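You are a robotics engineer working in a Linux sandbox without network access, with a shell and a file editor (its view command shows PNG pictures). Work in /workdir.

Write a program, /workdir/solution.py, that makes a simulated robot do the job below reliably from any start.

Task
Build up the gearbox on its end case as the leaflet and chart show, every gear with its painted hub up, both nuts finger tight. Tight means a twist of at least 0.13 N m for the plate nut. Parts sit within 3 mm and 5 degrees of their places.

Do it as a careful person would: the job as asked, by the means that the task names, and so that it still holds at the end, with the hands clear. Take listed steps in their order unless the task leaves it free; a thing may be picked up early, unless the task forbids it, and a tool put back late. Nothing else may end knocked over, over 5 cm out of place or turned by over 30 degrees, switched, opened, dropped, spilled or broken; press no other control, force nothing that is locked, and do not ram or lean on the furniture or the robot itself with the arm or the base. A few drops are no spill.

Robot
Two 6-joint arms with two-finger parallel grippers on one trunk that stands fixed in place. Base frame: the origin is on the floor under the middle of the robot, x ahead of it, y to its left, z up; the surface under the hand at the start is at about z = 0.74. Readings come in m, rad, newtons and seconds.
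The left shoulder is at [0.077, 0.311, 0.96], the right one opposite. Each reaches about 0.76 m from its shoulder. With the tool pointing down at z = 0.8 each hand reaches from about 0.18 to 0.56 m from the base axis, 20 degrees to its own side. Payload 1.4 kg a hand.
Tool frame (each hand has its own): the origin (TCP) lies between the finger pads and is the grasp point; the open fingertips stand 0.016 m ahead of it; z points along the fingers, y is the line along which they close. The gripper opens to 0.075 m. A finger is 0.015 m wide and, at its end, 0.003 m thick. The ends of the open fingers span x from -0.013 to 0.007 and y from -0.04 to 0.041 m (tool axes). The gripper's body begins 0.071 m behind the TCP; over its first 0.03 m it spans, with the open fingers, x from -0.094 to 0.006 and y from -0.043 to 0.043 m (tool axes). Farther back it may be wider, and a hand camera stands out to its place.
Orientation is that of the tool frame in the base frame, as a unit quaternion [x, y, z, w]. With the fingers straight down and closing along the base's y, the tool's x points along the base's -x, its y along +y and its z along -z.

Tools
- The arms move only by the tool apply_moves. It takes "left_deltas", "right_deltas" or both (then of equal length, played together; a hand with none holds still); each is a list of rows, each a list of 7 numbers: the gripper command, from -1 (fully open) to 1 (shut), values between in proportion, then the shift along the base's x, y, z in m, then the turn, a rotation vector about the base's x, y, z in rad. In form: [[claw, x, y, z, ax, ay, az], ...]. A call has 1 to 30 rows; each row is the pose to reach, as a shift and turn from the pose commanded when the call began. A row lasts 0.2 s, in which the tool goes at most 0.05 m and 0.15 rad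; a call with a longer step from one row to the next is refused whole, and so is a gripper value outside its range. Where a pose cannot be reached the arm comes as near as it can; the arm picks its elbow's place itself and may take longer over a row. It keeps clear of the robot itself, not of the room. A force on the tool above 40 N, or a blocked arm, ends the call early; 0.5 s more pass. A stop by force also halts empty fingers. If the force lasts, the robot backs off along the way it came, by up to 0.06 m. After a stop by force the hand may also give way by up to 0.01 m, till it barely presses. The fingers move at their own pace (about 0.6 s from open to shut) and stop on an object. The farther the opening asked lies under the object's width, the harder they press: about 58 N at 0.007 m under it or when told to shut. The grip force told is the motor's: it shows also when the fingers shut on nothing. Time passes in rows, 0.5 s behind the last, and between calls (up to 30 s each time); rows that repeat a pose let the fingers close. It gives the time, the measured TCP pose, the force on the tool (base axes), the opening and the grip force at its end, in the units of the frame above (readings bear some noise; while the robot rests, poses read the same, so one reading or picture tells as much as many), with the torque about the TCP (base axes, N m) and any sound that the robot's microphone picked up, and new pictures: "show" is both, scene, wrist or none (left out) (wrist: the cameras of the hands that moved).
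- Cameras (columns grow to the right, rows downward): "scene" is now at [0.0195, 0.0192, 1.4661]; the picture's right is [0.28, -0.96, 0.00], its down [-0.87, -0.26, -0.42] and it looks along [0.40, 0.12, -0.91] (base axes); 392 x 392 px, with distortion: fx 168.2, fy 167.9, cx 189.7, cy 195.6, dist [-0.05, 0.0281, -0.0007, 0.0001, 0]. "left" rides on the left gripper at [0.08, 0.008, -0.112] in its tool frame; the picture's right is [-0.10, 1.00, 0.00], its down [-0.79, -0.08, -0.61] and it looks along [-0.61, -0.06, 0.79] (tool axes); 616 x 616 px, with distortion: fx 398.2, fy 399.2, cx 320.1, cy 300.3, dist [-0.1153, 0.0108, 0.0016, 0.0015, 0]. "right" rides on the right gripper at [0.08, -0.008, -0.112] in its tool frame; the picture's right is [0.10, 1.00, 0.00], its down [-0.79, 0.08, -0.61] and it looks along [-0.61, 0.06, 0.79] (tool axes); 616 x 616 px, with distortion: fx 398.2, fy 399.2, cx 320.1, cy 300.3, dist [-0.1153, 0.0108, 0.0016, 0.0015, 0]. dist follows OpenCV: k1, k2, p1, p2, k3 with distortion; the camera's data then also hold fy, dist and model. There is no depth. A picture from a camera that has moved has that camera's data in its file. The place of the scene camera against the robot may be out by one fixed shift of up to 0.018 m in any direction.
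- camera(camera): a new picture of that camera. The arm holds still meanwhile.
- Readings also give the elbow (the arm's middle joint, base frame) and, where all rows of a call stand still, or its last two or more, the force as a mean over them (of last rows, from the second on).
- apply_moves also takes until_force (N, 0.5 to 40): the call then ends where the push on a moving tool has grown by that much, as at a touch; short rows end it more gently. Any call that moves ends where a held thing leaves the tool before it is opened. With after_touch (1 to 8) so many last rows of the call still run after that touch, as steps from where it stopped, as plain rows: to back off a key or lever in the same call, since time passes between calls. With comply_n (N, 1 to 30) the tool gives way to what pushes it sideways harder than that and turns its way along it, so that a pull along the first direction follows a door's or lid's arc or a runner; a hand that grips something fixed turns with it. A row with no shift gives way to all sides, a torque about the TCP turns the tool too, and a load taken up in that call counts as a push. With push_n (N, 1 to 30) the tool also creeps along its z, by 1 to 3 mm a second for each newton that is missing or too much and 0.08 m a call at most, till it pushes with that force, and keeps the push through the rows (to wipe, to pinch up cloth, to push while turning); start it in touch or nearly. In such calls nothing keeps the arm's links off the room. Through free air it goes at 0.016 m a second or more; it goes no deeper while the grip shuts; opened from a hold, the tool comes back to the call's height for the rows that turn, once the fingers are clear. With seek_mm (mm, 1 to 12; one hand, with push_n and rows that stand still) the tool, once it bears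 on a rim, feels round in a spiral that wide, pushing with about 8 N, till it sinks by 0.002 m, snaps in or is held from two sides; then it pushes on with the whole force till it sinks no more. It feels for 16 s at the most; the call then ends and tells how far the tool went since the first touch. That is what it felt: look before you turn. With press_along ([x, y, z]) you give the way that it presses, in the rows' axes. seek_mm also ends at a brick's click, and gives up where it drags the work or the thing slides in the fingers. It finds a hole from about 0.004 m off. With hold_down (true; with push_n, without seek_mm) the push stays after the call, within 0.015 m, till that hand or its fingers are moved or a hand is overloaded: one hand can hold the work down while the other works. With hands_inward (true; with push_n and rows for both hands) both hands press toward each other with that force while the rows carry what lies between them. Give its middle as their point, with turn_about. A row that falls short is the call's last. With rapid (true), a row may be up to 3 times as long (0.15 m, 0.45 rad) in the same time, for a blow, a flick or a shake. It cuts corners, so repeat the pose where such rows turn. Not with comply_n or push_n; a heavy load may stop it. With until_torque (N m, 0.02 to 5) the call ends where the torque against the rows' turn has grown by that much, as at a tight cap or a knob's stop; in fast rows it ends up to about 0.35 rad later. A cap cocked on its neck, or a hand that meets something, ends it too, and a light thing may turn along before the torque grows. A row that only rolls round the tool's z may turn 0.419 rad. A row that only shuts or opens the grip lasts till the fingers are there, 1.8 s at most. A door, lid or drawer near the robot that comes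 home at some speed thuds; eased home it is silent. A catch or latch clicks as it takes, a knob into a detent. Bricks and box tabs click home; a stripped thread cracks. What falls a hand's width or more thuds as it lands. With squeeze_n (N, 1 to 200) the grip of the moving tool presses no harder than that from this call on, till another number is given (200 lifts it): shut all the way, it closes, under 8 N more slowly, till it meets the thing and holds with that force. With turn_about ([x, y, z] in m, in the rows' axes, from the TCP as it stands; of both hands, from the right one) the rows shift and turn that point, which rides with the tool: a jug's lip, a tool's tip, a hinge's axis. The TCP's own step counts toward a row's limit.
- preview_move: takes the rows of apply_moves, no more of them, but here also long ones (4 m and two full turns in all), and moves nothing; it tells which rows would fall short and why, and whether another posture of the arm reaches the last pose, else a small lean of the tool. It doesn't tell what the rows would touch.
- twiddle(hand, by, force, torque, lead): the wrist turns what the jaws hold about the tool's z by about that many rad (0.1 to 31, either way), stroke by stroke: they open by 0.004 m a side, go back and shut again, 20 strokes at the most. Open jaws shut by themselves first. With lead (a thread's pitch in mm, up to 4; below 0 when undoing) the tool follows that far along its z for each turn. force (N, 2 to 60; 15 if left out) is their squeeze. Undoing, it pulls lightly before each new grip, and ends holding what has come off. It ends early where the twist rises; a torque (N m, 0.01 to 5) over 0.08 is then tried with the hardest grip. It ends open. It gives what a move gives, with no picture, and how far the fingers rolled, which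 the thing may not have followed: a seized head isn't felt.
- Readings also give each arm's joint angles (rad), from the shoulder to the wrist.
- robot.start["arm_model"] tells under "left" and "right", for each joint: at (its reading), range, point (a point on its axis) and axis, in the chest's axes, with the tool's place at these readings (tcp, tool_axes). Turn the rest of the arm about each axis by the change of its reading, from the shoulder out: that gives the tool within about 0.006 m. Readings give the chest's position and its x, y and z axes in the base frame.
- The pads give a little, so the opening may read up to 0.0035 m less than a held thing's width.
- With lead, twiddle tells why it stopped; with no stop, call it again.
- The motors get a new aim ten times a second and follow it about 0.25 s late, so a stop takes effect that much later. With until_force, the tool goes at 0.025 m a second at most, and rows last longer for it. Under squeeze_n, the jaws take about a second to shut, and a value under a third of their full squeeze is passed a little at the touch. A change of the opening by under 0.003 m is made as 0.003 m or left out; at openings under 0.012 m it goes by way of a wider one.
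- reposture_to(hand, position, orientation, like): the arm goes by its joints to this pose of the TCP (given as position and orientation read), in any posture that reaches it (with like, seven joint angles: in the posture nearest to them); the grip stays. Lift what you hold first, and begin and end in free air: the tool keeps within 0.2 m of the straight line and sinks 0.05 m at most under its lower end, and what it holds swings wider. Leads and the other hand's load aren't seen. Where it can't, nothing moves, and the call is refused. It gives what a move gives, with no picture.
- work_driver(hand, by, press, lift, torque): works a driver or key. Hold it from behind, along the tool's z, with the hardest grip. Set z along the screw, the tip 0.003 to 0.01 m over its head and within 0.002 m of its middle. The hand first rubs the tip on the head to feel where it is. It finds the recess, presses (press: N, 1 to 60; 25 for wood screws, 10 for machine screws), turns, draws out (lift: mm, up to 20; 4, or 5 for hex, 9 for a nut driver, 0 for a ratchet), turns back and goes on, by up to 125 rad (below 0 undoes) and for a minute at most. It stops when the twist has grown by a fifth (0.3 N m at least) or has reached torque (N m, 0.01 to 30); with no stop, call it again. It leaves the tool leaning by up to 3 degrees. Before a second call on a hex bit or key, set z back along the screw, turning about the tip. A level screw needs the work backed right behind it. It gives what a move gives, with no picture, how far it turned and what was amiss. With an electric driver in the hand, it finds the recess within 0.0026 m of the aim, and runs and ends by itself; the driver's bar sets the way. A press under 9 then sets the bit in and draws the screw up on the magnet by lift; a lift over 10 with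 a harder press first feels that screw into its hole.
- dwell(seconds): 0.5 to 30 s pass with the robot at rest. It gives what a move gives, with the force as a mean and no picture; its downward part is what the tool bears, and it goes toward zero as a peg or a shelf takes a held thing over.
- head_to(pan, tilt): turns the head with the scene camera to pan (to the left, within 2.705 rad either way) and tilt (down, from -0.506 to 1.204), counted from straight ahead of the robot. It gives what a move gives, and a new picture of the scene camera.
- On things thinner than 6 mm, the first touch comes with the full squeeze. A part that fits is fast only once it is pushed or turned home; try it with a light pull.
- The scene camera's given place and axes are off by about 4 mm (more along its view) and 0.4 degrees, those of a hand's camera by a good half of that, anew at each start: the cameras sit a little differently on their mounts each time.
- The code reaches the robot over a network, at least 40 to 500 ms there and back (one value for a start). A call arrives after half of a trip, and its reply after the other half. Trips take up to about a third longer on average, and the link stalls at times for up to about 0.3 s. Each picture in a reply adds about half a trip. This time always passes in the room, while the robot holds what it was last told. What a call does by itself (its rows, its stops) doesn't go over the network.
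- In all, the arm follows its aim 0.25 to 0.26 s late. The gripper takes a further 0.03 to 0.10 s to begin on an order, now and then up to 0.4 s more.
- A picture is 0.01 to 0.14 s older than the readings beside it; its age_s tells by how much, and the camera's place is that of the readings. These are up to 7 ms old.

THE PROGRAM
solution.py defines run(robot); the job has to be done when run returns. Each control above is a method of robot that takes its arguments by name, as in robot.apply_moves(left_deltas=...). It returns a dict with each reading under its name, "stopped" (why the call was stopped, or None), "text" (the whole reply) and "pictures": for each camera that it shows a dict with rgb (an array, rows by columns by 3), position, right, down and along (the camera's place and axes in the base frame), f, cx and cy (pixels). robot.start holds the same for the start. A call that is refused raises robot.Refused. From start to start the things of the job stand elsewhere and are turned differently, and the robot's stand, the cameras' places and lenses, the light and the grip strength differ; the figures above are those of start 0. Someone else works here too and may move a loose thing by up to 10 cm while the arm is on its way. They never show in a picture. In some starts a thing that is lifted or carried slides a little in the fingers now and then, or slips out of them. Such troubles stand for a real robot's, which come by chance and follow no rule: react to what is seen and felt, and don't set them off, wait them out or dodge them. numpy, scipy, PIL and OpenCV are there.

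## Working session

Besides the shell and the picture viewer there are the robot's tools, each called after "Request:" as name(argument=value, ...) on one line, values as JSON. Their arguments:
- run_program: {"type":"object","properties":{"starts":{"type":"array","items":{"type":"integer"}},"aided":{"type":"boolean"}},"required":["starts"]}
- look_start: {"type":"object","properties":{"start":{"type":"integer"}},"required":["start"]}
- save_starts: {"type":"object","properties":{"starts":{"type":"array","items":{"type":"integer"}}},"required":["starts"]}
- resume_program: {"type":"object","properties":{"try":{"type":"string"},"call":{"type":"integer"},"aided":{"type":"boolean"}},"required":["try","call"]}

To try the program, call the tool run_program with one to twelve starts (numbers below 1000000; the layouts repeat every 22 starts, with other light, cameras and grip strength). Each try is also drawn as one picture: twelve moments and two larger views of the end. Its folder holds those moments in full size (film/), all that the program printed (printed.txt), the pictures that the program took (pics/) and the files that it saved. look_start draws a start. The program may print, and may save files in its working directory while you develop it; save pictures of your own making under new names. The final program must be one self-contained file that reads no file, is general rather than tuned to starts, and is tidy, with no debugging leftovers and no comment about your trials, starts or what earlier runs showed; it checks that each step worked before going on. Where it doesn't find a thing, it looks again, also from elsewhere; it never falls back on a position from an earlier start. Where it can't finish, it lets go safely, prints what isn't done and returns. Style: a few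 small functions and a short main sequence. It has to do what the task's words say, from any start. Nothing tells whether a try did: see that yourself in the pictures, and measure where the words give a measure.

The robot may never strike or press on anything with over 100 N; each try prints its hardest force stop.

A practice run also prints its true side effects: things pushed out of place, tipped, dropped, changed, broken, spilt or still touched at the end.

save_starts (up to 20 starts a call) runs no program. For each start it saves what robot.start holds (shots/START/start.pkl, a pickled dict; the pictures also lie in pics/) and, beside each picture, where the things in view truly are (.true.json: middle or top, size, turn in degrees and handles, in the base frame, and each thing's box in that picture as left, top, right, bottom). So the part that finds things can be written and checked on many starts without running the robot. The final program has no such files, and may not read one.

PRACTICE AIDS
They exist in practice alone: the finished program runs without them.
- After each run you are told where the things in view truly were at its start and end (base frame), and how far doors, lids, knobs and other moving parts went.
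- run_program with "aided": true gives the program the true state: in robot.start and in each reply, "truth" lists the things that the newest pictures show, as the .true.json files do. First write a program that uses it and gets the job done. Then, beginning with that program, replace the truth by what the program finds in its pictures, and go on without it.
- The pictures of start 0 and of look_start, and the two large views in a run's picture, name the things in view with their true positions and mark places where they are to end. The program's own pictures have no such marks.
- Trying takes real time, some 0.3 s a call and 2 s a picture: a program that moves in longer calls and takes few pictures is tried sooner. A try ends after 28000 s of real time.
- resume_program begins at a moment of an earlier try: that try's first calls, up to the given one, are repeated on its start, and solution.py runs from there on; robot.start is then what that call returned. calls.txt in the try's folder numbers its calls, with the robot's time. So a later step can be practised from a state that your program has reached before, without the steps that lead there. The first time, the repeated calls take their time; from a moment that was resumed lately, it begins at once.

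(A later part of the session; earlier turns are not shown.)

```bash
cd /workdir && cat src/b_model.py | head -5; cat src/e_arm.py src/f_plan.py
```

```text
def twists(points, axes, at):
    """Shift of the point `at` and turn, per radian about each axis."""
    return np.r_[np.cross(axes, at - points).T, axes.T]


# ---------------------------------------------------------------- moving an arm

STIFFNESS = np.array([80, 80, 80, 10, 10, 10.0])
LIFT = np.eye(6)[1]
SETTLING = np.array([0, 2, 4, 0, 1, 0]) * 1e-3
RUN_UP = np.array([12, 20, -20, 20, -20, 20]) * 1e-3


class Arm:
    """One arm: it keeps track of its commanded angles and moves to true poses."""

    def __init__(self, robot, hand):
        self.robot, self.hand, self.side = robot, hand, 1 if hand == "left" else -1
        start, picture = robot.start, robot.start["pictures"][hand]
        tool = np.array(start[hand + "_position"]), Rotation.from_quat(start[hand + "_orientation"]).as_matrix()
        axes = Rotation.from_matrix(np.array([picture[k] for k in ("right", "down", "along")]).T).as_matrix()
        self.model = Model(self.side, carried(inverted(tool), (np.array(picture["position"]), axes)))
        self.gap, self.held, self.view, self.trim = FULL_OPENING, None, None, np.zeros(6)
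        self.read(start)
        self.aim, self.adrift = self.q, True

    def read(self, reply):
        self.q, self.opening = np.delete(reply[self.hand + "_joint angles"], 2), reply[self.hand + "_gripper_width"]
        self.reply = reply

    def load(self):
        return self.held.kind.mass if self.held else 0.0

    def state(self):
        return self.q, np.clip((self.q - self.aim) / 0.008, -1, 1), self.load()

    def tool(self):
        return self.model.tool(*self.state())

    def droop(self, q, load):
        """How far the joints come to rest from their command."""
        return SETTLING + (self.model.torques(q, load) - self.model.torques(q, 0)) / STIFFNESS

    def friction(self, q):
        """How far each joint's command must lead for it to move."""
        weight = abs(self.model.torques(q, self.load()))
        return np.array([6.5, 12 + 1.2 * weight[1], 12 + 1.1 * weight[2], 16.5, 10, 10]) * 1e-3

    def aim_for(self, pose, push=0.0):
        """The command that brings the tool to a true pose, or as near as the joints allow, to push down there."""
        load = self.load() - push / 9.8
        q = self.model.readings_for(pose, load)
        return np.clip(q - self.droop(q, load), Q_MIN + 0.025, Q_MAX - 0.025)

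    def play(self, aims, look=False, **options):
        """Commands these angles, a row each or more where a step is long; False if the robot stopped or fell short."""
        aims = self.through(aims)
        for first in range(0, len(aims), 30):
            batch, origin = aims[first:first + 30], forward(self.side, self.aim)
            rows = [[1 - 2 * self.gap / FULL_OPENING, *difference(forward(self.side, q), origin)] for q in batch]
            show = "wrist" if look and first + 30 >= len(aims) else "none"
            try:
                reply = self.robot.apply_moves(**{self.hand + "_deltas": np.array(rows).tolist()}, show=show, **options)
            except self.robot.Refused as why:
                self.adrift = True
                raise Trouble(f"a move was refused: {why}")
            self.read(reply)
            done = not reply["stopped"] and "out of reach" not in reply["text"]
            self.aim = batch[-1] if done else self.q
            self.adrift |= not done
            if not done:
                break
        if look:
            shown = reply if show == "wrist" else self.robot.camera(camera=self.hand)
            self.view = View(shown["pictures"][self.hand], self.model, *self.state(), self.opening)
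        return done

    def reposture(self, q):
        """Goes to these angles by a move that sets the command outright, if the robot finds a way."""
        position, R = forward(self.side, q)
        with suppress(self.robot.Refused):
            self.read(self.robot.reposture_to(hand=self.hand, position=position.tolist(), like=np.insert(q, 2, 0).tolist(),
                                              orientation=Rotation.from_matrix(R).as_quat().tolist()))
            self.adrift = bool(self.reply["stopped"])
            self.aim = self.q if self.adrift else q

    def between(self, a, b):
        """Even steps by the joints, each short enough for a row."""
        for count in range(1, 99):
            aims = np.linspace(a, b, count + 1)
            poses = [forward(self.side, q) for q in aims]
            steps = np.array([difference(*pair) for pair in zip(poses[1:], poses)])
            if length(steps[:, :3]).max() < 0.047 and length(steps[:, 3:]).max() < 0.145:
                return list(aims[1:])

    def through(self, aims):
        """Rows from the present command through these."""
        return [q for a, b in zip([self.aim] + aims, aims) for q in self.between(a, b)]

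    def line(self, start, pose, stride):
        """Poses on the straight way from one to another."""
        way = difference(pose, start)
        count = int(max(length(way[:3]) / stride, length(way[3:]) / (4 * stride))) + 1
        return [shifted(start, way * k / count) for k in range(count + 1)]

    def follow(self, poses, push=0.0, **options):
        """Goes along true poses; each joint's command leads by its friction."""
        aims = np.array([self.aim_for(pose, push) for pose in poses])
        steps = np.diff(aims, axis=0)
        ways = np.clip(8 * steps / (abs(steps).max() + 1e-6), -1, 1)
        aims = [q + self.friction(q) * way for q, way in zip(aims[1:], ways)]
        return self.play(aims + aims[-1:], **options)

    def glide(self, pose, stride=15 * MM, **options):
        return self.follow(self.line(self.tool(), pose, stride), **options)

    def rise_to(self, height):
        self.glide(raised(self.tool(), max(height - self.tool()[0][2], 0)), 35 * MM)

    def sweep(self):
        """The tool's shift per radian of the shoulder's lifting joint."""
        tool, points, axes = linkage(self.side, self.q)
        return np.cross(axes[1], tool[0] - points[1])

    def settle(self, pose, above=0.0, **options):
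        """Comes to rest over a pose. Each joint runs up from the same side as always, and learns what it falls short."""
        lift = LIFT * above / self.sweep()[2]
        aim = self.aim_for(pose) + lift
        lead = self.friction(aim) * np.sign(RUN_UP) + self.trim
        back = aim - RUN_UP - lead
        run = [aim + lead - RUN_UP * share for share in (1, 0.75, 0.5, 0.25, 0, 0)]
        if self.play([(self.aim + back) / 2, back, back] + run, **options):
            short = self.model.readings_for(pose) + lift - self.model.readings_for(self.tool())
            self.trim = np.clip(self.trim + 0.3 * np.clip(short, -0.012, 0.012), -0.012, 0.012)

    def poise(self, pose, above, within):
        """Comes to rest so that the shoulder alone can lower the tool onto a pose; False if it keeps missing."""
        for _ in range(5):
            self.settle(pose, above)
            off = self.tool()[0] - pose[0]
            miss = off - self.sweep() * off[2] / self.sweep()[2]
            note('   poise', np.r_[miss[:2], off[2]] * 1e3, self.trim * 1e3)
            if length(miss) < within or self.adrift:
                break
        return length(miss) < 3 * MM and not self.adrift

    def lower(self, height, push, **options):
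        """Lowers the tool by the shoulder alone, while friction holds the other joints, and pushes there."""
        lever = -self.sweep()[2]
        lead = (self.tool()[0][2] - height) / lever + push * lever / STIFFNESS[1]
        return self.play([self.aim + LIFT * lead * share for share in (0.2, 0.4, 0.6, 0.8, 1, 1)], **options)

    def land(self, pose, push):
        """Brings the open jaws down round a part: by the shoulder alone, unless that would sweep a finger across it."""
        self.glide(raised(pose, 17 * MM), 10 * MM)
        if abs(self.sweep() @ pose[1][:, 1]) < 0.3 * abs(self.sweep()[2]):
            self.poise(pose, 12 * MM, 2 * MM)
            self.lower(pose[0][2], push)
        else:
            self.glide(pose, 3 * MM, push=push)

    def grip(self, gap, **options):
        self.gap = min(gap, FULL_OPENING)
        self.play([self.aim] * 3, **options)


# ---------------------------------------------------------------- keeping clear, and choosing grips

def finger_points():
    """Points over one finger's inner and outer face."""
    points = []
    for z, back in zip(np.linspace(16, -50, 10), (-4, -12, -21, -30, -39, -52, -72, -94, -94, -94)):
        for x in np.linspace(back, 6, int((6 - back) / 10) + 2):
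            points += [(x, 0, z), (x, 3 + (16 - z) * 0.3 * np.interp(x, (back, 0), (0.3 if z > -35 else 1, 1)), z)]
    return np.array(points) * MM


FINGER_SKIN = finger_points()
# Balls that fill the gripper's body, its camera and the wrist: x, y, z, radius.
BODY = np.r_[np.c_[spread(np.linspace(-88, 0, 9), np.linspace(-39, 39, 7), [-68, -86]), np.full(126, 7)],
             [(-44, 0, z, 36) for z in (-115, -140, -166)],
             [(x, y, z, 14) for x, z in ((25, -120), (50, -120), (84, -116), (84, -124)) for y in (-10, 10)]] * MM
# Where each hand rests: x, y, z of the tool, heading and lean in degrees.
RESTS = {1: (0.25, 0.52, 1.0, 5, 3), -1: (0.25, -0.34, 1.0, 0, 3)}
LEANS = np.radians([-20, -10, 0, 10, 20, 25, 30, 35, 40, 44, 48, 51, 54, 57])
CROSSWISE = {PLATE: 56 * MM, LYING[WHITE]: WHITE.height}


def balls(side, pose, q, gap):
    """The hand and forearm as balls (x, y, z, radius) in the base frame."""
    skin = np.vstack(fingers(FINGER_SKIN, gap))
    elbow, wrist, palm = linkage(side, q)[1][2:5]
    limb = np.r_[np.linspace(elbow, wrist, 6), [(wrist + palm) / 2]]
    return np.c_[np.r_[placed(pose, np.r_[skin, BODY[:, :3]]), limb], np.r_[np.zeros(len(skin)), BODY[:, 3], [0.042] * 7]]


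def clearance(side, balls, obstacles):
    """The least room between an arm's balls and upright cylinders (x, y, radius, top), the other arm at rest, or the bench."""
    other = np.linspace(SHOULDER[:2] * [1, -side], RESTS[-side][:2], 5)
    obstacles = np.r_[obstacles, [(x, y, 0.11, 0.6) for x, y in other]]
    near = obstacles[cdist(obstacles[:, :2], balls[::9, :2]).min(1) < 0.16]
    beside, above = cdist(balls[:, :2], near[:, :2]) - near[:, 2], balls[:, 2:3] - BENCH - near[:, 3]
    room = np.hypot(np.maximum(beside, 0), np.maximum(above, 0)) + np.minimum(np.maximum(beside, above), 0)
    room = np.minimum(room.min(1, initial=1.0), np.where(balls[:, 3] > 0, balls[:, 2] - BENCH, 1.0))
    return (room - balls[:, 3]).min()


def in_hand(kind, lean):
    """A part's pose in the tool's frame when it is held with this lean, the fingertips on its floor."""
    R = facing(0, lean)
    corner = np.array([3.5 * (lean - 0.9), 0, max(0, -9.5 * lean)]) * MM + UP * kind.floor
    return inverted((corner - R @ [5.5 * MM, 0, 16 * MM], R))


def makeshift(kind, lean):
    """A hold that only serves to take a part from an awkward place: crosswise, or short of a far part's middle."""
    change = (np.zeros(3), rot_z(np.pi / 2)) if kind in CROSSWISE else (np.array([3 * MM * (lean > 0.6), 0, 0]), np.eye(3))
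    return carried(in_hand(kind, lean), change)


def rolled(part):
    """For a held part that had fallen over: how nearly upright a roll of the hand can bring it (1 is fully),
    and the bench under it then, as a pose in the tool's frame."""
    proper = Part(part.kind.proper, carried(part.pose, part.kind.lie))
    axis, (leans, ahead) = proper.pose[1][:, 2], ((-0.55, 0.95), 0) if proper.kind in LYING else ((-1.03,), 32 * MM)
    R = max((facing(0, lean).T for lean in leans), key=lambda R: axis @ R[:, 2])
    hull = placed(proper.pose, proper.hull()) @ R
    floor = min(hull[:, 2].min(), (FINGER_SKIN @ R)[:, 2].min() - 2 * MM)
    return axis @ R[:, 2], (R @ [hull[:, 0].mean() + ahead, 0, floor], R)


def thickness(kind, inner):
    """How thick a part is between the jaws."""
    return CROSSWISE[kind] if kind in CROSSWISE and abs(inner[1][1, 0]) > 0.7 else 2 * kind.neck


def lean_of(inner):
    return np.arctan2(-inner[1][0, 2], -inner[1][2, 2])


def holding(inner, place, yaw):
    """The tool's pose at which a held part stands upright at a place."""
    return carried((place, rot_z(yaw)), inverted(inner))


@dataclass
class Site:
    """Where a part is taken or left, at one of the `yaws` if any are given. The jaws open by `spare`; the hand comes
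    down by `rise`, may stop short by one of the `falls`, turns by `swing` either way, and needs `room` all round."""
    place: np.ndarray
    obstacles: np.ndarray
    spare: float
    yaws: tuple = ()
    rise: float = 40 * MM
    falls: tuple = (0.0,)
    swing: float = 0.0
    room: float = 3 * MM


Grip = namedtuple("Grip", "cost arm inner yaw fall")


def cheapest(grips):
    return min(grips, key=lambda grip: grip.cost)


def strain(arm, pose):
    """How awkward a pose is for the arm."""
    q = arm.model.readings_for(pose)
    if slack(q) < 0.05:
        return np.inf
    return 0.05 / slack(q) + 3 * max(0, 1.1 - q[2]) ** 2 + (q[4] - np.pi / 2) ** 2 + 0.1 * q[5] ** 2


def best_grip(arm, kind, inner, site):
    """The best heading for an arm that holds a part so at a site; its cost is infinite if there is none."""
    tries, best, gap = [], Grip(np.inf, arm, inner, 0, 0), thickness(kind, inner) + site.spare
    for yaw in site.yaws or bearing_of(site.place - arm.model.shoulder) + np.radians(np.arange(-105, 106, 7.5)):
        poses = [holding(inner, site.place, yaw + by) for by in {-site.swing, 0, site.swing}]
        cost = max(strain(arm, raised(pose, by)) for pose in poses for by in (0, site.rise))
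        tries.append((cost + 2.5 * (lean_of(inner) - 0.4) ** 2, yaw, poses))
    for (cost, yaw, poses), fall in product(sorted(tries, key=lambda t: t[0]), site.falls):
        if cost + 20 * fall < best.cost:
            room = min(clearance(arm.side, balls(arm.side, low, arm.model.readings_for(low), gap), site.obstacles)
                       for low in (raised(pose, fall) for pose in poses))
            if room > site.room:
                best = cheapest([best, Grip(cost + 20 * fall + max(0, 1 - room / 0.01) ** 2 * 2, arm, inner, yaw, fall)])
    return best


def grips(arms, kind, site, hold=in_hand, leans=LEANS):
    """The possible ways to hold a part at a site, the best first."""
    ways = [best_grip(arm, kind, hold(kind, lean), site) for arm in arms for lean in leans]
    return sorted((grip for grip in ways if grip.cost < np.inf), key=lambda grip: grip.cost)


def route(arm, pose, obstacles):
    """Commands for a way to a pose that rises over everything in between, and the least room along it."""
    start, best = arm.tool(), (-1.0, None)
    for height, draw in spread([0.965, 1.0, 1.04], [0, 0.08, 0.16]):
        tops = []
        for position, R in (start, pose):
            out = (position - arm.model.shoulder) * [1, 1, 0]
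            back = min(draw, max(length(out) - 0.35, 0)) * out / length(out)
            tops.append((np.r_[(position - back)[:2], max(height, position[2])], R))
        up, down = ([arm.aim_for(p) for p in arm.line(*leg, 0.035)] for leg in ((start, tops[0]), (tops[1], pose)))
        aims, room = arm.through(up[1:] + down[:1] + down), 20 * MM
        for q in aims[len(arm.through(up[1:2])) - 1:]:
            tool = arm.model.tool(q + arm.droop(q, arm.load()))
            ends = min(length(tool[0] - end[0]) for end in (start, pose))
            body = np.vstack([balls(arm.side, tool, q, arm.opening)] + ([arm.held.balls(tool)] if arm.held else []))
            room = min(room, clearance(arm.side, body, obstacles) + max(0, 20 * MM - ends / 4))
        best = max(best, (room, aims), key=lambda b: b[0])
        if room > 19 * MM:
            break
    return best
```

```bash
cd /workdir && cat src/h_work.py
```

```text
# ---------------------------------------------------------------- taking parts and standing them down

HOVER, STROKE = 14 * MM, np.radians(120)


def travel(arm, bench, pose, look=True):
    """Takes the hand over everything to a pose, and there a picture."""
    if arm.adrift:
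        arm.rise_to(0.96)
        arm.reposture(arm.aim)
    room, aims = route(arm, pose, bench.obstacles())
    note('  room %.0f' % (room * 1e3))
    if room < 0:
        raise Trouble(f"the {arm.hand} arm has no free way")
    done = arm.play(aims + aims[-1:], look)
    check_grip(arm)
    if not done:
        raise Trouble(f"the {arm.hand} arm was stopped on its way")
    if look:
        orient(arm, bench)


def slipped(arm):
    return arm.held and arm.opening < thickness(arm.held.kind, arm.held.pose) - 7 * MM


def check_grip(arm):
    if slipped(arm):
        kind, arm.held = arm.held.kind, None
        raise Trouble(f"the {kind.name} slipped out")


def park(arms, bench, but=None):
    """Takes the arms to their resting places."""
    for arm in arms:
        rest = look_pose(*LOOKS[arm.hand][-1])
        if arm is not but:
            if length(arm.tool()[0] - rest[0]) > 0.04:
                travel(arm, bench, rest, look=False)
            arm.adrift = True


def orient(arm, bench):
    """Places the arm's newest picture on the map."""
    view, clear = arm.view, arm.view.clear.copy()
    bench.hide_case(view)
    if arm.held:
        view.hide(arm.held.balls(view.tool())[:, :3])
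    locate(view, bench.grains)
    view.clear = clear


def lengthwise(pose):
    return tuple(bearing_of(pose[1][:, 0]) + np.array([0, np.pi]))


def loose_site(bench, part, room=3 * MM):
    """Where a part lies; a lying nut is taken across its axis unless there is no room to spare."""
    fixed = part.kind in CROSSWISE or part.kind is LYING[NUT] and room > 0
    return Site(part.pose[0], bench.obstacles(part), 12 * MM, lengthwise(part.pose) if fixed else (), room=room)


def post_site(bench, kind, post):
    seat = bench.seat(post)
    site = Site(bench.at(post, seat), bench.obstacles(), 10 * MM, rise=post.top + HOVER - seat)
    if kind is PLATE:
        return replace(site, spare=6 * MM, yaws=lengthwise(bench.case), falls=(10 * MM,))
    if kind is NUT:
        return replace(site, spare=16 * MM, swing=STROKE / 2)
    return replace(site, falls=tuple(np.arange(4 * MM, np.clip(post.top - seat - 10 * MM, 5 * MM, 55 * MM), 8 * MM)))


def put_grips(arms, bench, kind, post):
    """The ways to hold a part on its post; if possible only those in which the hand's camera sees it well."""
    site = post_site(bench, kind, post)
    return grips(arms, kind, site, leans=LEANS[3:8]) or grips(arms, kind, site)


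def through_grips(bench, part, puts):
    """Grips on a loose part whose hold also serves for one of the grips `puts`, each with the cost of both."""
    site = loose_site(bench, part)
    takes = [(best_grip(put.arm, part.kind, put.inner, site), put) for put in puts]
    return [take._replace(cost=take.cost + put.cost) for take, put in takes if take.cost < np.inf]


def plain_grips(arms, bench, part):
    """Grips on a loose part; on a fallen one they cost the less, the nearer to upright they can roll it."""
    for take in grips(arms, part.kind, loose_site(bench, part)):
        held = Part(part.kind, carried(inverted(holding(take.inner, part.pose[0], take.yaw)), part.pose))
        yield take._replace(cost=take.cost + 12 * (1 - rolled(held)[0])) if part.down else take


def choices(arms, bench, kind, puts):
    """Ways to take a part of a kind, the handiest first: the grip, the part, and whether the hold serves to mount it."""
    leans = np.radians(np.arange(-20, 58, 1.5))
    tiers = ((lambda part: [] if part.kind.proper else through_grips(bench, part, puts), True),
             (lambda part: plain_grips(arms, bench, part), False),
             (lambda part: grips(arms, part.kind, loose_site(bench, part, -5 * MM), makeshift, leans), False))
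    for takes, direct in tiers:
        ways = [(take, part, direct) for part in bench.parts if part.sort() is kind for take in takes(part)]
        yield from sorted(ways, key=lambda way: way[0].cost)


def guesses(part):
    """Where to begin looking for a part's outline: a nut may lie on any face, and the long plate's height matters."""
    if part.kind is NUT:
        return [part] + [Part(kind, (part.pose[0], rot_z(yaw))) for kind, yaw in tumbles(NUT, 30)]
    return [Part(part.kind, raised(part.pose, z * MM)) for z in ((0, -4, 4, 8) if part.kind is PLATE else (0,))]


def level_moves(reach, degrees=(0,)):
    return spread(*[np.arange(-reach, reach + 1) * MM] * 2, [0], [0], [0], np.radians(degrees))


def white_gear(view, position, doubt):
    """The white gear as it lies near a place, judged by its colours and edges, and how sure that is."""
    finds = []
    for score, kind, pose in sorted(white_gear_lies(view, position), key=lambda lie: (lie[1] is LYING[WHITE], -lie[0]))[:14]:
        exact, share = Part(kind, pose).measure(view, pose, level_moves(6), doubt)
        finds.append((Part(kind, exact if share > 0.6 else pose, bool(kind.proper)), score + 0.3 * share))
    return max(finds, key=lambda find: find[1])


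def size_up(view, part):
    """A loose part as a close picture shows it, or None."""
    best, doubt = (0.45, None), [3 * MM, 3 * MM, 1.5 * MM] + [0.01 * (part.kind is PLATE)] * 2 + [0.05]
    if part.kind is WHITE:
        part, score = white_gear(view, part.pose[0], doubt)
        note('   lie %.2f' % score, part.kind.name, part.pose[0] * 1e3, np.degrees(bearing_of(part.pose[1][:, 0])))
        if part.down:
            return part if score > 0.55 else None
    if part.down:
        pose, share = part.measure(view, part.pose, np.zeros((1, 6)), np.divide(doubt, 3))
        return replace(part, pose=pose) if share > 0.5 else part
    for guess in guesses(part):
        most, step = (12, 6) if guess.kind is LYING[NUT] else {NUT: (27, 6), PLATE: (3, 1)}.get(guess.sort(), (0, 1))
        level = level_moves(16, np.arange(-most, most + 1, step))
        moves = level if guess.kind.proper else np.r_[level, level @ block_diag(view.pose[1], np.eye(3)).T]
        pose, share = guess.measure(view, guess.pose, moves, doubt)
        if share > max(best[0], 0.5 if guess.kind.proper else 0):
            best = share, Part(guess.kind, pose, bool(guess.kind.proper))
    note('   see %.2f' % best[0], best[1] and best[1].kind.name, best[1] and difference(best[1].pose, part.pose) * 1e3)
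    return best[1]


def look_closely(bench, part, grip):
    """A loose part as it is seen from over a grip."""
    try:
        travel(grip.arm, bench, raised(holding(grip.inner, part.pose[0], grip.yaw), 40 * MM))
        keep('see', grip.arm.view, part)
        seen = size_up(grip.arm.view, part)
        if not seen or seen.down and bench.crowded(seen, but=part):
            raise Trouble(f"the {part.kind.name} is not where it seemed to be")
        return seen
    except Trouble:
        bench.forget(part)
        raise


def inspect(bench, part, grip):
    """Measures a loose part from close by; gives the grip that fits it as it lies, or None if that needs a new plan."""
    for _ in range(3):
        seen = look_closely(bench, part, grip)
        fell, moved = seen.down != part.down, length((seen.pose[0] - part.pose[0])[:2]) > 7 * MM
        part.kind, part.pose, part.down = seen.kind, seen.pose, seen.down
        yaw = part.squared(grip.yaw)
        fits = best_grip(grip.arm, part.kind, grip.inner, replace(loose_site(bench, part, 0), yaws=(yaw,))).cost < np.inf
        if part.sort() is not NUT or fits and abs(yaw - grip.yaw) < 0.55:
            grip = grip._replace(yaw=yaw)
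        if fell or moved and not fits:
            break
        if not moved:
            return grip
    return None


def grasp(arm, low, width, push):
    """Lands round a part and shuts the jaws; if they catch on what lies under its neck, once more a little higher."""
    for _ in range(4):
        arm.land(low, push)
        note('   landed', difference(arm.tool(), low) * 1e3)
        if abs(arm.tool()[0][2] - low[0][2] - 0.3 * MM) < 2.5 * MM:
            break
    arm.grip(0, squeeze_n=200)
    if arm.opening > width + 4 * MM:
        arm.grip(width + 12 * MM)
        arm.glide(raised(low, 3 * MM), 1 * MM)
        arm.grip(0)
    note('   down', difference(arm.tool(), low) * 1e3, 'width %.1f' % (arm.opening * 1e3), arm.reply[arm.hand + '_force'])
    return arm.tool()[0][2] - low[0][2]


def pick(bench, part, grip):
    """Takes a loose part, after a close look at it; True if the hold is as it was meant to be."""
    arm, kind, width = grip.arm, part.kind, thickness(part.kind, grip.inner)
    arm.gap = min(width + 12 * MM, FULL_OPENING)
    grip = inspect(bench, part, grip)
    if not grip:
        return False
    high = grasp(arm, holding(grip.inner, part.pose[0], grip.yaw), width, 0.4 if part.sort() is NUT else 1)
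    bench.parts.remove(part)
    miss = abs(arm.opening - width + 1 * MM)
    if miss > (7 if kind.proper or kind is NUT else 3) * MM or high > 9 * MM:
        if part.sort() in LYING and arm.opening > 5 * MM:
            bench.parts.append(Part(part.sort(), standing(part.pose[0])))
        arm.grip(width + 12 * MM)
        raise Trouble(f"the {kind.name} was not gripped well")
    position, R = carried(inverted(arm.tool()), part.pose if kind.proper else (part.pose[0], rot_z(part.squared(grip.yaw))))
    arm.held = Part(kind, (position * [1, 0, 1], R))
    return -5 * MM < high < 4 * MM and miss < 3 * MM


def resting_place(arm, bench, kind, inner, puts):
    """The tool's pose that stands a part on a free place from which one of the grips `puts` can fetch it."""
    ways, handy = [], [0.38, 0.15 * (puts[0].arm if puts else arm).side, BENCH]
    for pose in sorted(bench.free_places(kind), key=lambda pose: length(pose[0] - handy)):
        leave = best_grip(arm, kind, inner, loose_site(bench, Part(kind, pose)))
        if leave.cost < np.inf:
            fetch = min((take.cost for take in through_grips(bench, Part(kind, pose), puts[:4])), default=99)
            ways.append((leave.cost + fetch, holding(inner, pose[0], leave.yaw)))
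            if sum(way[0] < 99 for way in ways) == 8 or len(ways) == 40:
                break
    if not ways:
        raise Trouble(f"there is no place for the {kind.name}")
    return min(ways, key=lambda way: way[0])[1]


def stand_down(arm, bench, puts=()):
    """Stands the held part on the bench; one that had fallen over is rolled so that it settles on its next face."""
    kind, inner, after = arm.held.kind, arm.held.pose, arm.held.kind
    if kind.proper and (kind.proper in LYING or rolled(arm.held)[0] > 0.3):
        inner, after = rolled(arm.held)[1], kind.proper
    low = resting_place(arm, bench, after, inner, puts)
    note('   stand', after.name, low[0] * 1e3, np.degrees([lean_of(inner), bearing_of(carried(low, inner)[1][:, 0])]))
    travel(arm, bench, raised(low, 25 * MM), look=False)
    arm.settle(low, 12 * MM)
    arm.lower(low[0][2], 1)
    position, R = carried(arm.tool(), inner)
    bench.parts.append(Part(after, standing(position, bearing_of(R[:, 0]))))
    arm.held = None
    arm.grip(arm.opening + 13 * MM)
    arm.glide(raised(low, 30 * MM))


def look_again(arms, bench, near):
    """Looks for what is missing: first round a place, then all over the bench."""
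    sights = sorted(zip(bench.grains, [(arm, look) for arm in arms for look in LOOKS[arm.hand]]),
                    key=lambda sight: length(sight[0].view.pose[0] - near) + 1 - sight[0].view.sees(near[None])[0])
    views = []
    for batch, least in ((sights[:2], 0.35), (sights[2:5], 0.25), (sights[5:], 0.08)):
        if not bench.missing():
            return
        for _, (arm, look) in sorted(batch, key=lambda sight: sight[1][0].side):
            park(arms, bench, but=arm)
            arm.gap = FULL_OPENING
            travel(arm, bench, look_pose(*look))
            bench.hide_case(arm.view)
            views.append(arm.view)
        keep('look', views, bench)
        bench.search(views, least, fallen=True)
```

```bash
cd /workdir && cat src/i_build.py; cat dev/hook.py dev/fin.py dev/lg2.sh
```

```text
# ---------------------------------------------------------------- putting parts in their places

PAD = np.array([2, 0, 11]) * MM
STEPS = np.arange(-6, 6.1, 0.6) * MM
LEAD, SNUG, NUT_GAP = 0.5 * MM, 0.2, 2 * NUT.neck + 16 * MM


def check_hold(arm):
    """Measures in the newest picture how the part now lies in the fingers: it may have sunk, or swung between the pads."""
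    check_grip(arm)
    view, tool = arm.view, arm.view.tool()
    pose = carried(tool, arm.held.pose)
    sinks, swings = spread(np.arange(-8, 10, 0.5) * MM, np.linspace(-0.4, 0.15, 23)).T
    turns = np.outer(swings, tool[1][:, 1])
    slips = np.c_[np.outer(sinks, view.pose[1][:, 1]) + np.cross(turns, pose[0] - placed(tool, PAD)), turns]
    pose, share = arm.held.measure(view, pose, slips, [1.2 * MM] * 3 + [0.02] * 3)
    note('   held %.2f' % share, difference(carried(inverted(tool), pose), arm.held.pose) * 1e3)
    if share > 0.45:
        arm.held.pose = carried(inverted(tool), pose)
    view.hide(arm.held.balls(tool)[:, :3])


def check_case(view, bench):
    """The case's pose as this picture has it."""
    shifts = spread(STEPS, STEPS, STEPS[2::4], [0], [0], [0]) @ block_diag(view.pose[1], np.eye(3)).T
    covered, capped = bench.seat(RIGHT), bench.seat(MIDDLE) > MIDDLE.foot
    case, share = measure(view, lambda eye: case_outline(eye, covered, capped), bench.case, shifts, [1.5 * MM] * 3 + [0.002] * 3)
    note('   case %.2f' % share, difference(case, bench.case) * 1e3)
    return case if share > 0.3 else bench.case


@dataclass
class Course:
    """How a part in some hold is brought down a post."""
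    grip: Grip
    case: tuple
    post: Post

    def at(self, height, turned=0.0):
        """The tool's pose with the part at that height."""
        return holding(self.grip.inner, placed(self.case, [self.post.x, self.post.y, height]), self.grip.yaw + turned)

    def path(self, height, sink, turned=0.0, stir=0.0, count=29):
        """Poses that sink from a height and turn clockwise; stirring feels for the fit."""
        steps = np.linspace(0, 1, count)
        offs = stir * np.sin(np.pi * steps) * np.array([np.cos(6 * np.pi * steps), np.sin(6 * np.pi * steps), 0 * steps])
        return [(position + off, R) for step, off in zip(steps, offs.T)
                for position, R in [self.at(height - sink * step, -turned * step)]]


def hover(arm, bench, post):
    """Holds the part upright over a post and measures both."""
    kind = arm.held.kind
    site = replace(post_site(bench, kind, post), room=1 * MM)
    for _ in range(4):
        grip = best_grip(arm, kind, arm.held.pose, site)
        if grip.cost == np.inf:
            break
        yaw = grip.yaw + site.swing
        over = holding(grip.inner, bench.at(post, post.top + HOVER), yaw)
        if arm.adrift or length(difference(over, arm.tool()) * [1, 1, 0.3, 0.1, 0.1, 0.1]) > 0.02:
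            travel(arm, bench, over, look=False)
        arm.settle(over, look=True)
        keep('over', arm.view, arm.held, bench.case, bench.seat(LEFT))
        check_hold(arm)
        if length(difference(arm.held.pose, grip.inner)[3:]) < 0.08:
            return Course(grip._replace(inner=arm.held.pose, yaw=yaw), check_case(arm.view, bench), post)
    raise Trouble(f"the {kind.name} cannot be brought to its place in this hold")


def enter(arm, bench, post):
    """Lowers the held part till it has gone on a post; where it catches at the mouth, it is stirred gently."""
    for _ in range(4):
        course = hover(arm, bench, post)
        top = course.at(post.top)
        if arm.poise(top, 9 * MM, 1.2 * MM) and arm.lower(top[0][2] - 7 * MM, 1.5) and arm.tool()[0][2] > top[0][2] - 8 * MM:
            note('   at', difference(arm.tool(), top) * 1e3)
            arm.follow(course.path(post.top - 4 * MM, 6 * MM, stir=3 * MM), push=1)
        off = difference(arm.tool(), top)
        note('   on', off * 1e3, arm.reply[arm.hand + '_force'])
        if slipped(arm):
            return find_on_post(course, bench)
        if off[2] < -7 * MM and length(off[:2]) < 6 * MM:
            return course
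        arm.glide(course.at(post.top + HOVER), 8 * MM)
    raise Trouble(f"the {arm.held.kind.name} did not go on")


def find_on_post(course, bench):
    """After a slip over a post, the course still holds if the part is seen to have dropped onto it."""
    arm, post = course.grip.arm, course.post
    kind, arm.held = arm.held.kind, None
    travel(arm, bench, course.at(post.top + HOVER), look=False)
    arm.gap = 2 * kind.neck + 6 * MM
    arm.settle(course.at(post.top + HOVER), look=True)
    high, share = sticking(arm.view, course.case, kind, post, bench.seat(post))
    if high < -5 * MM or share < (0.3 if kind is WHITE else 0.5):
        raise Trouble(f"the {kind.name} slipped out")
    return course


def sticking(view, case, kind, post, seat):
    """How far over its seat a part on a post is seen to stick, and the share of its outline that shows there."""
    part = Part(kind, carried(case, ([post.x, post.y, seat], np.eye(3))))
    keep('after', view, [part], case)
    view.hide(placed(case, np.vstack([arc(post.x, post.y, z, post.radius)[:, :3] for z in (seat + kind.height, post.top + 0.01)])))
    lifts = spread([0], [0], np.arange(-10, 60, 0.5) * MM, [0], [0], [0])
    if kind is PLATE:
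        lifts = spread([0], [0], np.arange(-3, 22, 0.5) * MM, np.linspace(-0.08, 0.08, 17), np.linspace(-0.08, 0.08, 9), [0])
    pose, share = part.measure(view, part.pose, lifts, [1 * MM] * 3 + [0] * 3)
    note('   seat %.2f' % share, difference(pose, part.pose) * 1e3)
    return (placed(pose, part.hull()) - placed(part.pose, part.hull()))[:, 2].max(), share


def thread(arm, bench, post):
    """Puts the held part on its shaft, takes it as far down as the hand can follow, and lets it slide home."""
    kind, seat, course = arm.held.kind, bench.seat(post), enter(arm, bench, post)
    for push in (0.5, 2.5, 5.5):
        arm.glide(course.at(seat + course.grip.fall), 6 * MM, push=push)
        note('   low', difference(arm.tool(), course.at(seat + course.grip.fall)) * 1e3, arm.reply[arm.hand + '_force'])
        if push > 1:
            arm.glide(arm.tool())
        arm.held = None
        arm.grip(2 * kind.neck + 10 * MM, look=True)
        high, share = sticking(arm.view, course.case, kind, post, seat)
        if high < 4 * MM or share < 0.6:
            bench.add(kind, post)
            return arm.glide(course.at(post.top + HOVER), 18 * MM)
        arm.glide(course.at(seat + max(high, course.grip.fall) + 3 * MM), 6 * MM)
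        arm.grip(0)
    raise Stuck(f"the {kind.name} does not go down to its seat")


def press(arm, pose, push):
    """Comes down on a spot with the shut fingertips, presses, eases off and rises."""
    arm.glide(raised(pose, 28 * MM))
    for share in (0, 0.4, 1, 0.4):
        arm.glide(pose, 4 * MM, push=push * share)
        note('   press', difference(arm.tool(), pose) * 1e3, arm.reply[arm.hand + '_force'])
    arm.glide(raised(pose, 28 * MM), 8 * MM)


def cap(arm, bench, post):
    """Lays the held plate over studs and bearings and presses it down; if it binds, the nuts draw it the last bit."""
    part, course = arm.held, enter(arm, bench, post)
    arm.glide(course.at(post.foot + 5 * MM), 3 * MM, push=2)
    arm.glide(arm.tool())
    arm.held = None
    arm.grip(2 * PLATE.neck + 6 * MM, look=True)
    if sticking(arm.view, course.case, PLATE, post, post.foot)[1] < 0.3:
        arm.grip(0)
        arm.held = part
        raise Trouble("the plate lies askew")
    arm.glide(course.at(post.top + HOVER), 9 * MM)
    arm.grip(0)
    for push, allowed in ((4, 3 * MM), (8, 3 * MM), (12, 5 * MM), (15, 6 * MM), (15, 7.5 * MM)):
        for y in (68 * MM, -68 * MM, 0):
            press(arm, replace(course, post=post._replace(y=y)).at(post.foot + 4 * MM), push)
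        arm.glide(course.at(post.top + HOVER), look=True)
        if sticking(arm.view, check_case(arm.view, bench), PLATE, post, post.foot)[0] < allowed:
            return bench.add(PLATE, post)
    raise Stuck("the plate does not go down to its seat")


def start_nut(arm, bench, post):
    """Turns the held nut onto its stud, till a light pull shows that the thread has taken."""
    for _ in range(6):
        course = hover(arm, bench, post)
        top = course.at(post.top)
        arm.poise(top, 8 * MM, 1 * MM)
        arm.lower(top[0][2] - 2 * MM, 0.5)
        arm.follow(course.path(post.top - 1 * MM, LEAD, STROKE, stir=2.5 * MM), push=1)
        low = arm.tool()[0][2]
        arm.glide(course.at(post.top + 13 * MM, -STROKE), 3 * MM)
        check_grip(arm)
        note('   pull %.1f' % ((arm.tool()[0][2] - low) * 1e3))
        if arm.tool()[0][2] - low < 6.5 * MM:
            arm.glide(course.at(post.top - 1.5 * MM, -STROKE), 3 * MM)
            return course
    raise Trouble("the nut did not take its thread")


def stands_fast(arm, stroke):
    """Turns the nut step by step; True once it is so tight that it prises the softly shut jaws apart, or off itself."""
    least, twist = arm.opening, 0.0
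    for step in zip(stroke, stroke[1:]):
        arm.follow(step)
        note('    step %.1f' % (arm.opening * 1e3), arm.reply[arm.hand + '_ft_torque'][2], '%.1f' % np.degrees(turn_between(arm.tool()[1], step[1][1])[2]))
        least, twist = min(least, arm.opening), max(twist, arm.reply[arm.hand + "_ft_torque"][2])
        if arm.opening < NUT.neck:
            return twist > 1.25 * SNUG
        if arm.opening > least + 0.6 * MM:
            return True
    return False


def run_down(course, height):
    """Turns a nut down from a height, stroke by stroke, and gives the height at which it is tight.
    The soft grip cannot overtighten it."""
    arm, foot = course.grip.arm, course.post.foot
    for _ in range(45):
        wary = height < foot + 3 * LEAD or "torque" in (arm.reply["stopped"] or "")
        stroke = course.path(max(height, foot), LEAD, STROKE, count=17)
        arm.grip(NUT_GAP)
        if arm.adrift:
            arm.reposture(arm.aim_for(arm.tool()))
        arm.follow(stroke[::-1])
        arm.grip(0, squeeze_n=30)
        note('   stroke %.1f' % (height * 1e3), 'width %.1f' % (arm.opening * 1e3), difference(arm.tool(), stroke[0]) * 1e3)
        if arm.opening < 2 * NUT.neck - 4 * MM:
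            arm.grip(NUT_GAP)
            raise Trouble("the nut came off its stud")
        if arm.opening > 2 * NUT.neck + 3 * MM:
            height = max(height, foot) + 3 * LEAD
        elif not wary:
            arm.follow(stroke, until_torque=SNUG)
        elif stands_fast(arm, stroke):
            note('   tight', 'width %.1f' % (arm.opening * 1e3), arm.reply[arm.hand + '_ft_torque'], np.degrees(turn_between(arm.tool()[1], stroke[0][1])))
            arm.grip(NUT_GAP)
            arm.glide(raised(arm.tool(), 30 * MM), 8 * MM)
            return height
        height -= LEAD
    raise Stuck("a nut does not come tight")


def screw(arm, bench, post):
    """Screws the held nut on its stud."""
    course = start_nut(arm, bench, post)
    course.grip, arm.held = course.grip._replace(inner=in_hand(NUT, lean_of(course.grip.inner))), None
    bench.nuts.append((course, run_down(course, post.top - 1.5 * MM)))
    bench.add(NUT, post)


def retighten(arms, bench, course, height):
    """Tries a nut again till it turns no farther, since the plate may have settled under it."""
    arm = course.grip.arm
    for _ in range(5):
        with suppress(Trouble):
            park(arms, bench, but=arm)
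            arm.gap = NUT_GAP
            travel(arm, bench, course.at(course.post.top + HOVER, -STROKE), look=False)
            arm.glide(course.at(height + 1 * MM, -STROKE), 6 * MM)
            before, height = height, run_down(course, height)
            if before <= height < course.post.foot + 2.7 * MM:
                return
    raise Stuck("a nut is not known to be tight with the plate on its seat")


def fit(arms, bench, kind, post):
    """Fetches a part and mounts it. After a mishap it is stood down or looked for, and taken in another way."""
    puts, arm, mishaps = put_grips(arms, bench, kind, post), arms[0], 0
    for _ in range(30 if puts else 0):
        try:
            if arm.held:
                stand_down(arm, bench, puts)
            look_again(arms, bench, np.r_[arm.tool()[0][:2], BENCH])
            ways = list(islice(choices(arms, bench, kind, puts), 1 + mishaps // 2 * 2))
            if not ways:
                bench.forget(*[part for part in bench.parts if part.sort() is kind])
                continue
            (take, part, direct), arm = ways[-1], ways[-1][0].arm
            note('  >', kind.name, arm.hand, direct, 'cost %.1f' % take.cost, np.degrees([lean_of(take.inner), take.yaw]), part.pose[0][:2] * 1e3)
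            park(arms, bench, but=arm)
            if pick(bench, part, take) and direct:
                return {PLATE: cap, NUT: screw}.get(kind, thread)(arm, bench, post)
            if arm.held:
                mishaps = 0
        except Trouble as trouble:
            note(f"Trying again: {trouble}")
            mishaps += 1
    raise Stuck(f"the {kind.name} cannot be brought to its place")


def withdraw(arms, bench):
    """Stands down what is held, lets go and takes the hands clear."""
    for arm, _ in product(arms, range(3)):
        with suppress(Trouble):
            if arm.held:
                stand_down(arm, bench)
            if arm.gap == 0:
                arm.grip(arm.opening + 10 * MM)
            park([arm], bench)


# ---------------------------------------------------------------- the job

ORDER = [(YELLOW, SHORT), (RED, RIGHT), (WHITE, LEFT), (HUB, RIGHT), (SLEEVE, LEFT), (ORANGE, RIGHT), (YELLOW, LEFT),
         (SLEEVE, RIGHT), (SLEEVE, LEFT), (BLUE, RIGHT), (GREEN, LEFT), (HUB, RIGHT), (SLEEVE, LEFT), (GREEN, RIGHT),
         (BLUE, LEFT), (BEARING, RIGHT), (BEARING, LEFT), (PLATE, MIDDLE), (NUT, STUDS[0]), (NUT, STUDS[1])]


def run(robot):
    arms, bench = [Arm(robot, hand) for hand in LOOKS], None
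    try:
        bench = survey(arms)
        for kind, post in ORDER:
            fit(arms, bench, kind, post)
        for nut in bench.nuts:
            retighten(arms, bench, *nut)
        print("The gearbox is built and both nuts are tight.")
    except Stuck as why:
        print(f"Stopped: {why}. Not fitted:", ", ".join(kind.name for kind, _ in ORDER[len(bench.built) if bench else 0:]))
    if bench:
        withdraw(arms, bench)


# ======== development harness
import pickle, os, time, sys, io, traceback
np.set_printoptions(precision=1, suppress=True, linewidth=200)
class _P(pickle.Pickler):
    def persistent_id(s, o):
        if o is _R[0]: return ('robot',)
        if isinstance(o, type) and globals().get(o.__name__) is o and o.__module__ == __name__: return ('cls', o.__name__)
        if isinstance(o, Kind): return ('kind', o.name)
        if o is _G[0]: return ('grains', _G[1])
class _U(pickle.Unpickler):
    def persistent_load(s, p):
        if p[0] == 'robot': return _R[0]
        if p[0] == 'grains':
            if _G[1] != p[1]:
                _G[1] = p[1]; _G[0] = [Grain(v, 1.2e-3) for v in (undump(p[1]) if os.path.exists(p[1]) else [])]
            return _G[0]
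        if p[0] == 'cls': return globals()[p[1]]
        return next(k for k in [*globals().values(),*UPSET.values(),*LYING.values()] if isinstance(k, Kind) and k.name == p[1])
_R = [object()]; _G = [object(), None]
def keep_map(bench):
    f = os.path.abspath('map.pkl'); dump([g.view for g in bench.grains], f); _G[:] = bench.grains, f
def dump(o, f):
    with open(f, 'wb') as h: _P(h).dump(o)
def undump(f): return _U(open(f, 'rb')).load()
class Spy:
    def __init__(s, robot): s.r = robot; s.start = robot.start; s.Refused = robot.Refused; s.n = 0; s.log = open('log.txt', 'a'); s.truth = None; s.t = robot.start['t']
    def __getattr__(s, name):
        def call(**k):
            o = getattr(s.r, name)(**k); s.n += 1; s.t = o.get('t', s.t)
            extra = [l for l in o['text'].split('\n') if not l.startswith(('left_', 'right_', 'chest', 'head', 't:')) and 'joints allow' not in l and 'stops so far' not in l]
            print(s.n, o.get('t'), name, {a: (len(b) if isinstance(b, list) and 'deltas' in a else b) for a, b in k.items()}, o.get('stopped'), extra, file=s.log, flush=True)
            if (o.get('stopped') or extra) and 'torque grew' not in str(o.get('stopped')): print('  !', s.n, (o.get('stopped') or str(extra))[:90])
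            if o.get('truth'): s.truth = o['truth']
            return o
        return call
def note(*a):
    if not str(a[0]).startswith('  ') or VERBOSE: print(*a)
    if hasattr(_R[0], 'log'): print('#', *a, file=_R[0].log, flush=True)
VERBOSE = False; DROOP = False
def keep(tag, *o): dump(o, f'k{_R[0].n:03d}_{tag}.pkl')
_locate, _adjust, _L = locate, adjust, [0]
def adjust(views, links, *a):
    _L[0] = sum(len(l[1]) for l in links); return _adjust(views, links, *a)
def locate(view, grains):
    before = view.tool(); _locate(view, grains)
    note('   loc', _L[0], difference(view.tool(), before) * 1e3)
import glob,re,ast,sys
parts=[open(f).read().rstrip('\n') for f in sorted(glob.glob('/workdir/src/*.py'))]
s='\n\n\n'.join(parts)+'\n'
s=s.replace('note(f"Trying','print(f"Trying')
s=''.join(l for l in s.splitlines(True) if not re.match(r'\s*(note|keep)\(',l))
assert not re.search(r'\b(note|keep)\(',s); ast.parse(s)
out=sys.argv[1] if len(sys.argv)>1 else '/workdir/solution.py'
open(out,'w').write(s); print(s.count('\n'),'lines, longest',max(map(len,s.split('\n'))))
#!/bin/bash
# condensed notes
grep "^#" /workdir/runs/$1/log.txt | grep -v "loc \|poise\|landed\|room" | awk '/found/{n++; if(n>1) next} !/found/{n=0} {print}' | sed 's/  */ /g' | cut -c1-${2:-90}
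```

```bash
cd /workdir && cat dev/lib.py; cat dev/t68.py; cat dev/sub.py; ls runs/058_start84 | head -30; ls runs/058_start84 | tail -30
```

```text
import glob,sys,os,pickle,time
_src=''.join(open(f).read() for f in sorted(glob.glob('/workdir/src/*.py'))+['/workdir/dev/hook.py'])
open('/workdir/dev/built.py','w').write(_src)
sys.path.insert(0,'/workdir/dev')
from built import *
np.set_printoptions(precision=2,suppress=True,linewidth=200)
def nominal(h,s=0):
    st=pickle.load(open(f'/workdir/shots/{s}/start.pkl','rb')); p=st['pictures'][h]
    tool=(np.array(st[h+'_position']),Rotation.from_quat(st[h+'_orientation']).as_matrix())
    return carried(inverted(tool),(np.array(p['position']),Rotation.from_matrix(np.array([p['right'],p['down'],p['along']]).T).as_matrix()))
def oldviews(run):
    L=[e for e in pickle.load(open(run+'/log.pkl','rb')) if e['h'] in e['pics']]
    M={h:Model(sd,nominal(h)) for h,sd in(('left',1),('right',-1))}; V=[]
    for e in L:
        h=e['h']; q=np.delete(e['o'][h+'_joint angles'],2)
        v=View(e['pics'][h],M[h],q,np.clip((q-e['qc'])/.008,-1,1),0,e['o'][h+'_gripper_width']); v.truth=e.get('truth'); v.h=h; V.append(v)
    return M,V
import sys; sys.path.insert(0,'/workdir/dev')
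if sys.argv[1]=='old':
    import built_old as B; from built_old import *; import glob
else:
    from lib import *; import built as B
import re
out={}
for f in sorted(glob.glob('/workdir/runs/05[238]_*/k*look.pkl')):
    k=int(f[-12:-9]); run=f[14:-14]
    if run=='053_start68' and k>345 or run=='058_start84' and k>440: continue
    views,bench=undump(f); N=[]; B.note=lambda *a:N.append(a)
    _f=B.Plan.find; B.Plan.find=lambda s,kind,count,*a:_f(s,kind,count+1,*a)
    bench.search(views,2,True); B.Plan.find=_f
    if not N: continue
    far=[n for n in N if length(n[3]-N[0][3])>25]
    out[run,k]=(N[0][1],N[0][2],N[0][3][:2].round(),far[0][2] if far else '-')
pickle.dump(out,open('/tmp/look_'+sys.argv[1],'wb'))
def sub(f,a,b):
    f='/workdir/src/'+[x for x in __import__('os').listdir('/workdir/src') if x.startswith(f)][0] if len(f)==1 else f
    s=open(f).read(); assert s.count(a)==1,(f,a,s.count(a)); open(f,'w').write(s.replace(a,b))
def cut(f,a,b,new):
    f='/workdir/src/'+[x for x in __import__('os').listdir('/workdir/src') if x.startswith(f)][0]
    s=open(f).read(); i=s.index(a); j=s.index(b,i); open(f,'w').write(s[:i]+new+s[j:])
calls.txt
film
film.png
k020_state.pkl
k021_see.pkl
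k028_over.pkl
k034_after.pkl
k035_state.pkl
k036_see.pkl
k045_look.pkl
k046_see.pkl
k052_over.pkl
k057_after.pkl
k058_state.pkl
k059_see.pkl
k065_over.pkl
k070_after.pkl
k071_state.pkl
k072_see.pkl
k078_over.pkl
k084_after.pkl
k085_state.pkl
k086_see.pkl
k092_over.pkl
k096_after.pkl
k097_state.pkl
k098_see.pkl
k104_over.pkl
k110_after.pkl
k111_state.pkl
k465_look.pkl
k467_look.pkl
k471_see.pkl
k476_look.pkl
k481_look.pkl
k482_see.pkl
k484_look.pkl
k488_see.pkl
k490_look.pkl
k491_see.pkl
k493_look.pkl
k495_look.pkl
k497_look.pkl
k499_look.pkl
k502_see.pkl
k507_look.pkl
k512_look.pkl
k513_see.pkl
k515_look.pkl
k516_see.pkl
k518_look.pkl
k522_see.pkl
k524_look.pkl
k528_see.pkl
k528_state.pkl
log.txt
map.pkl
pics
printed.txt
solution.py
```

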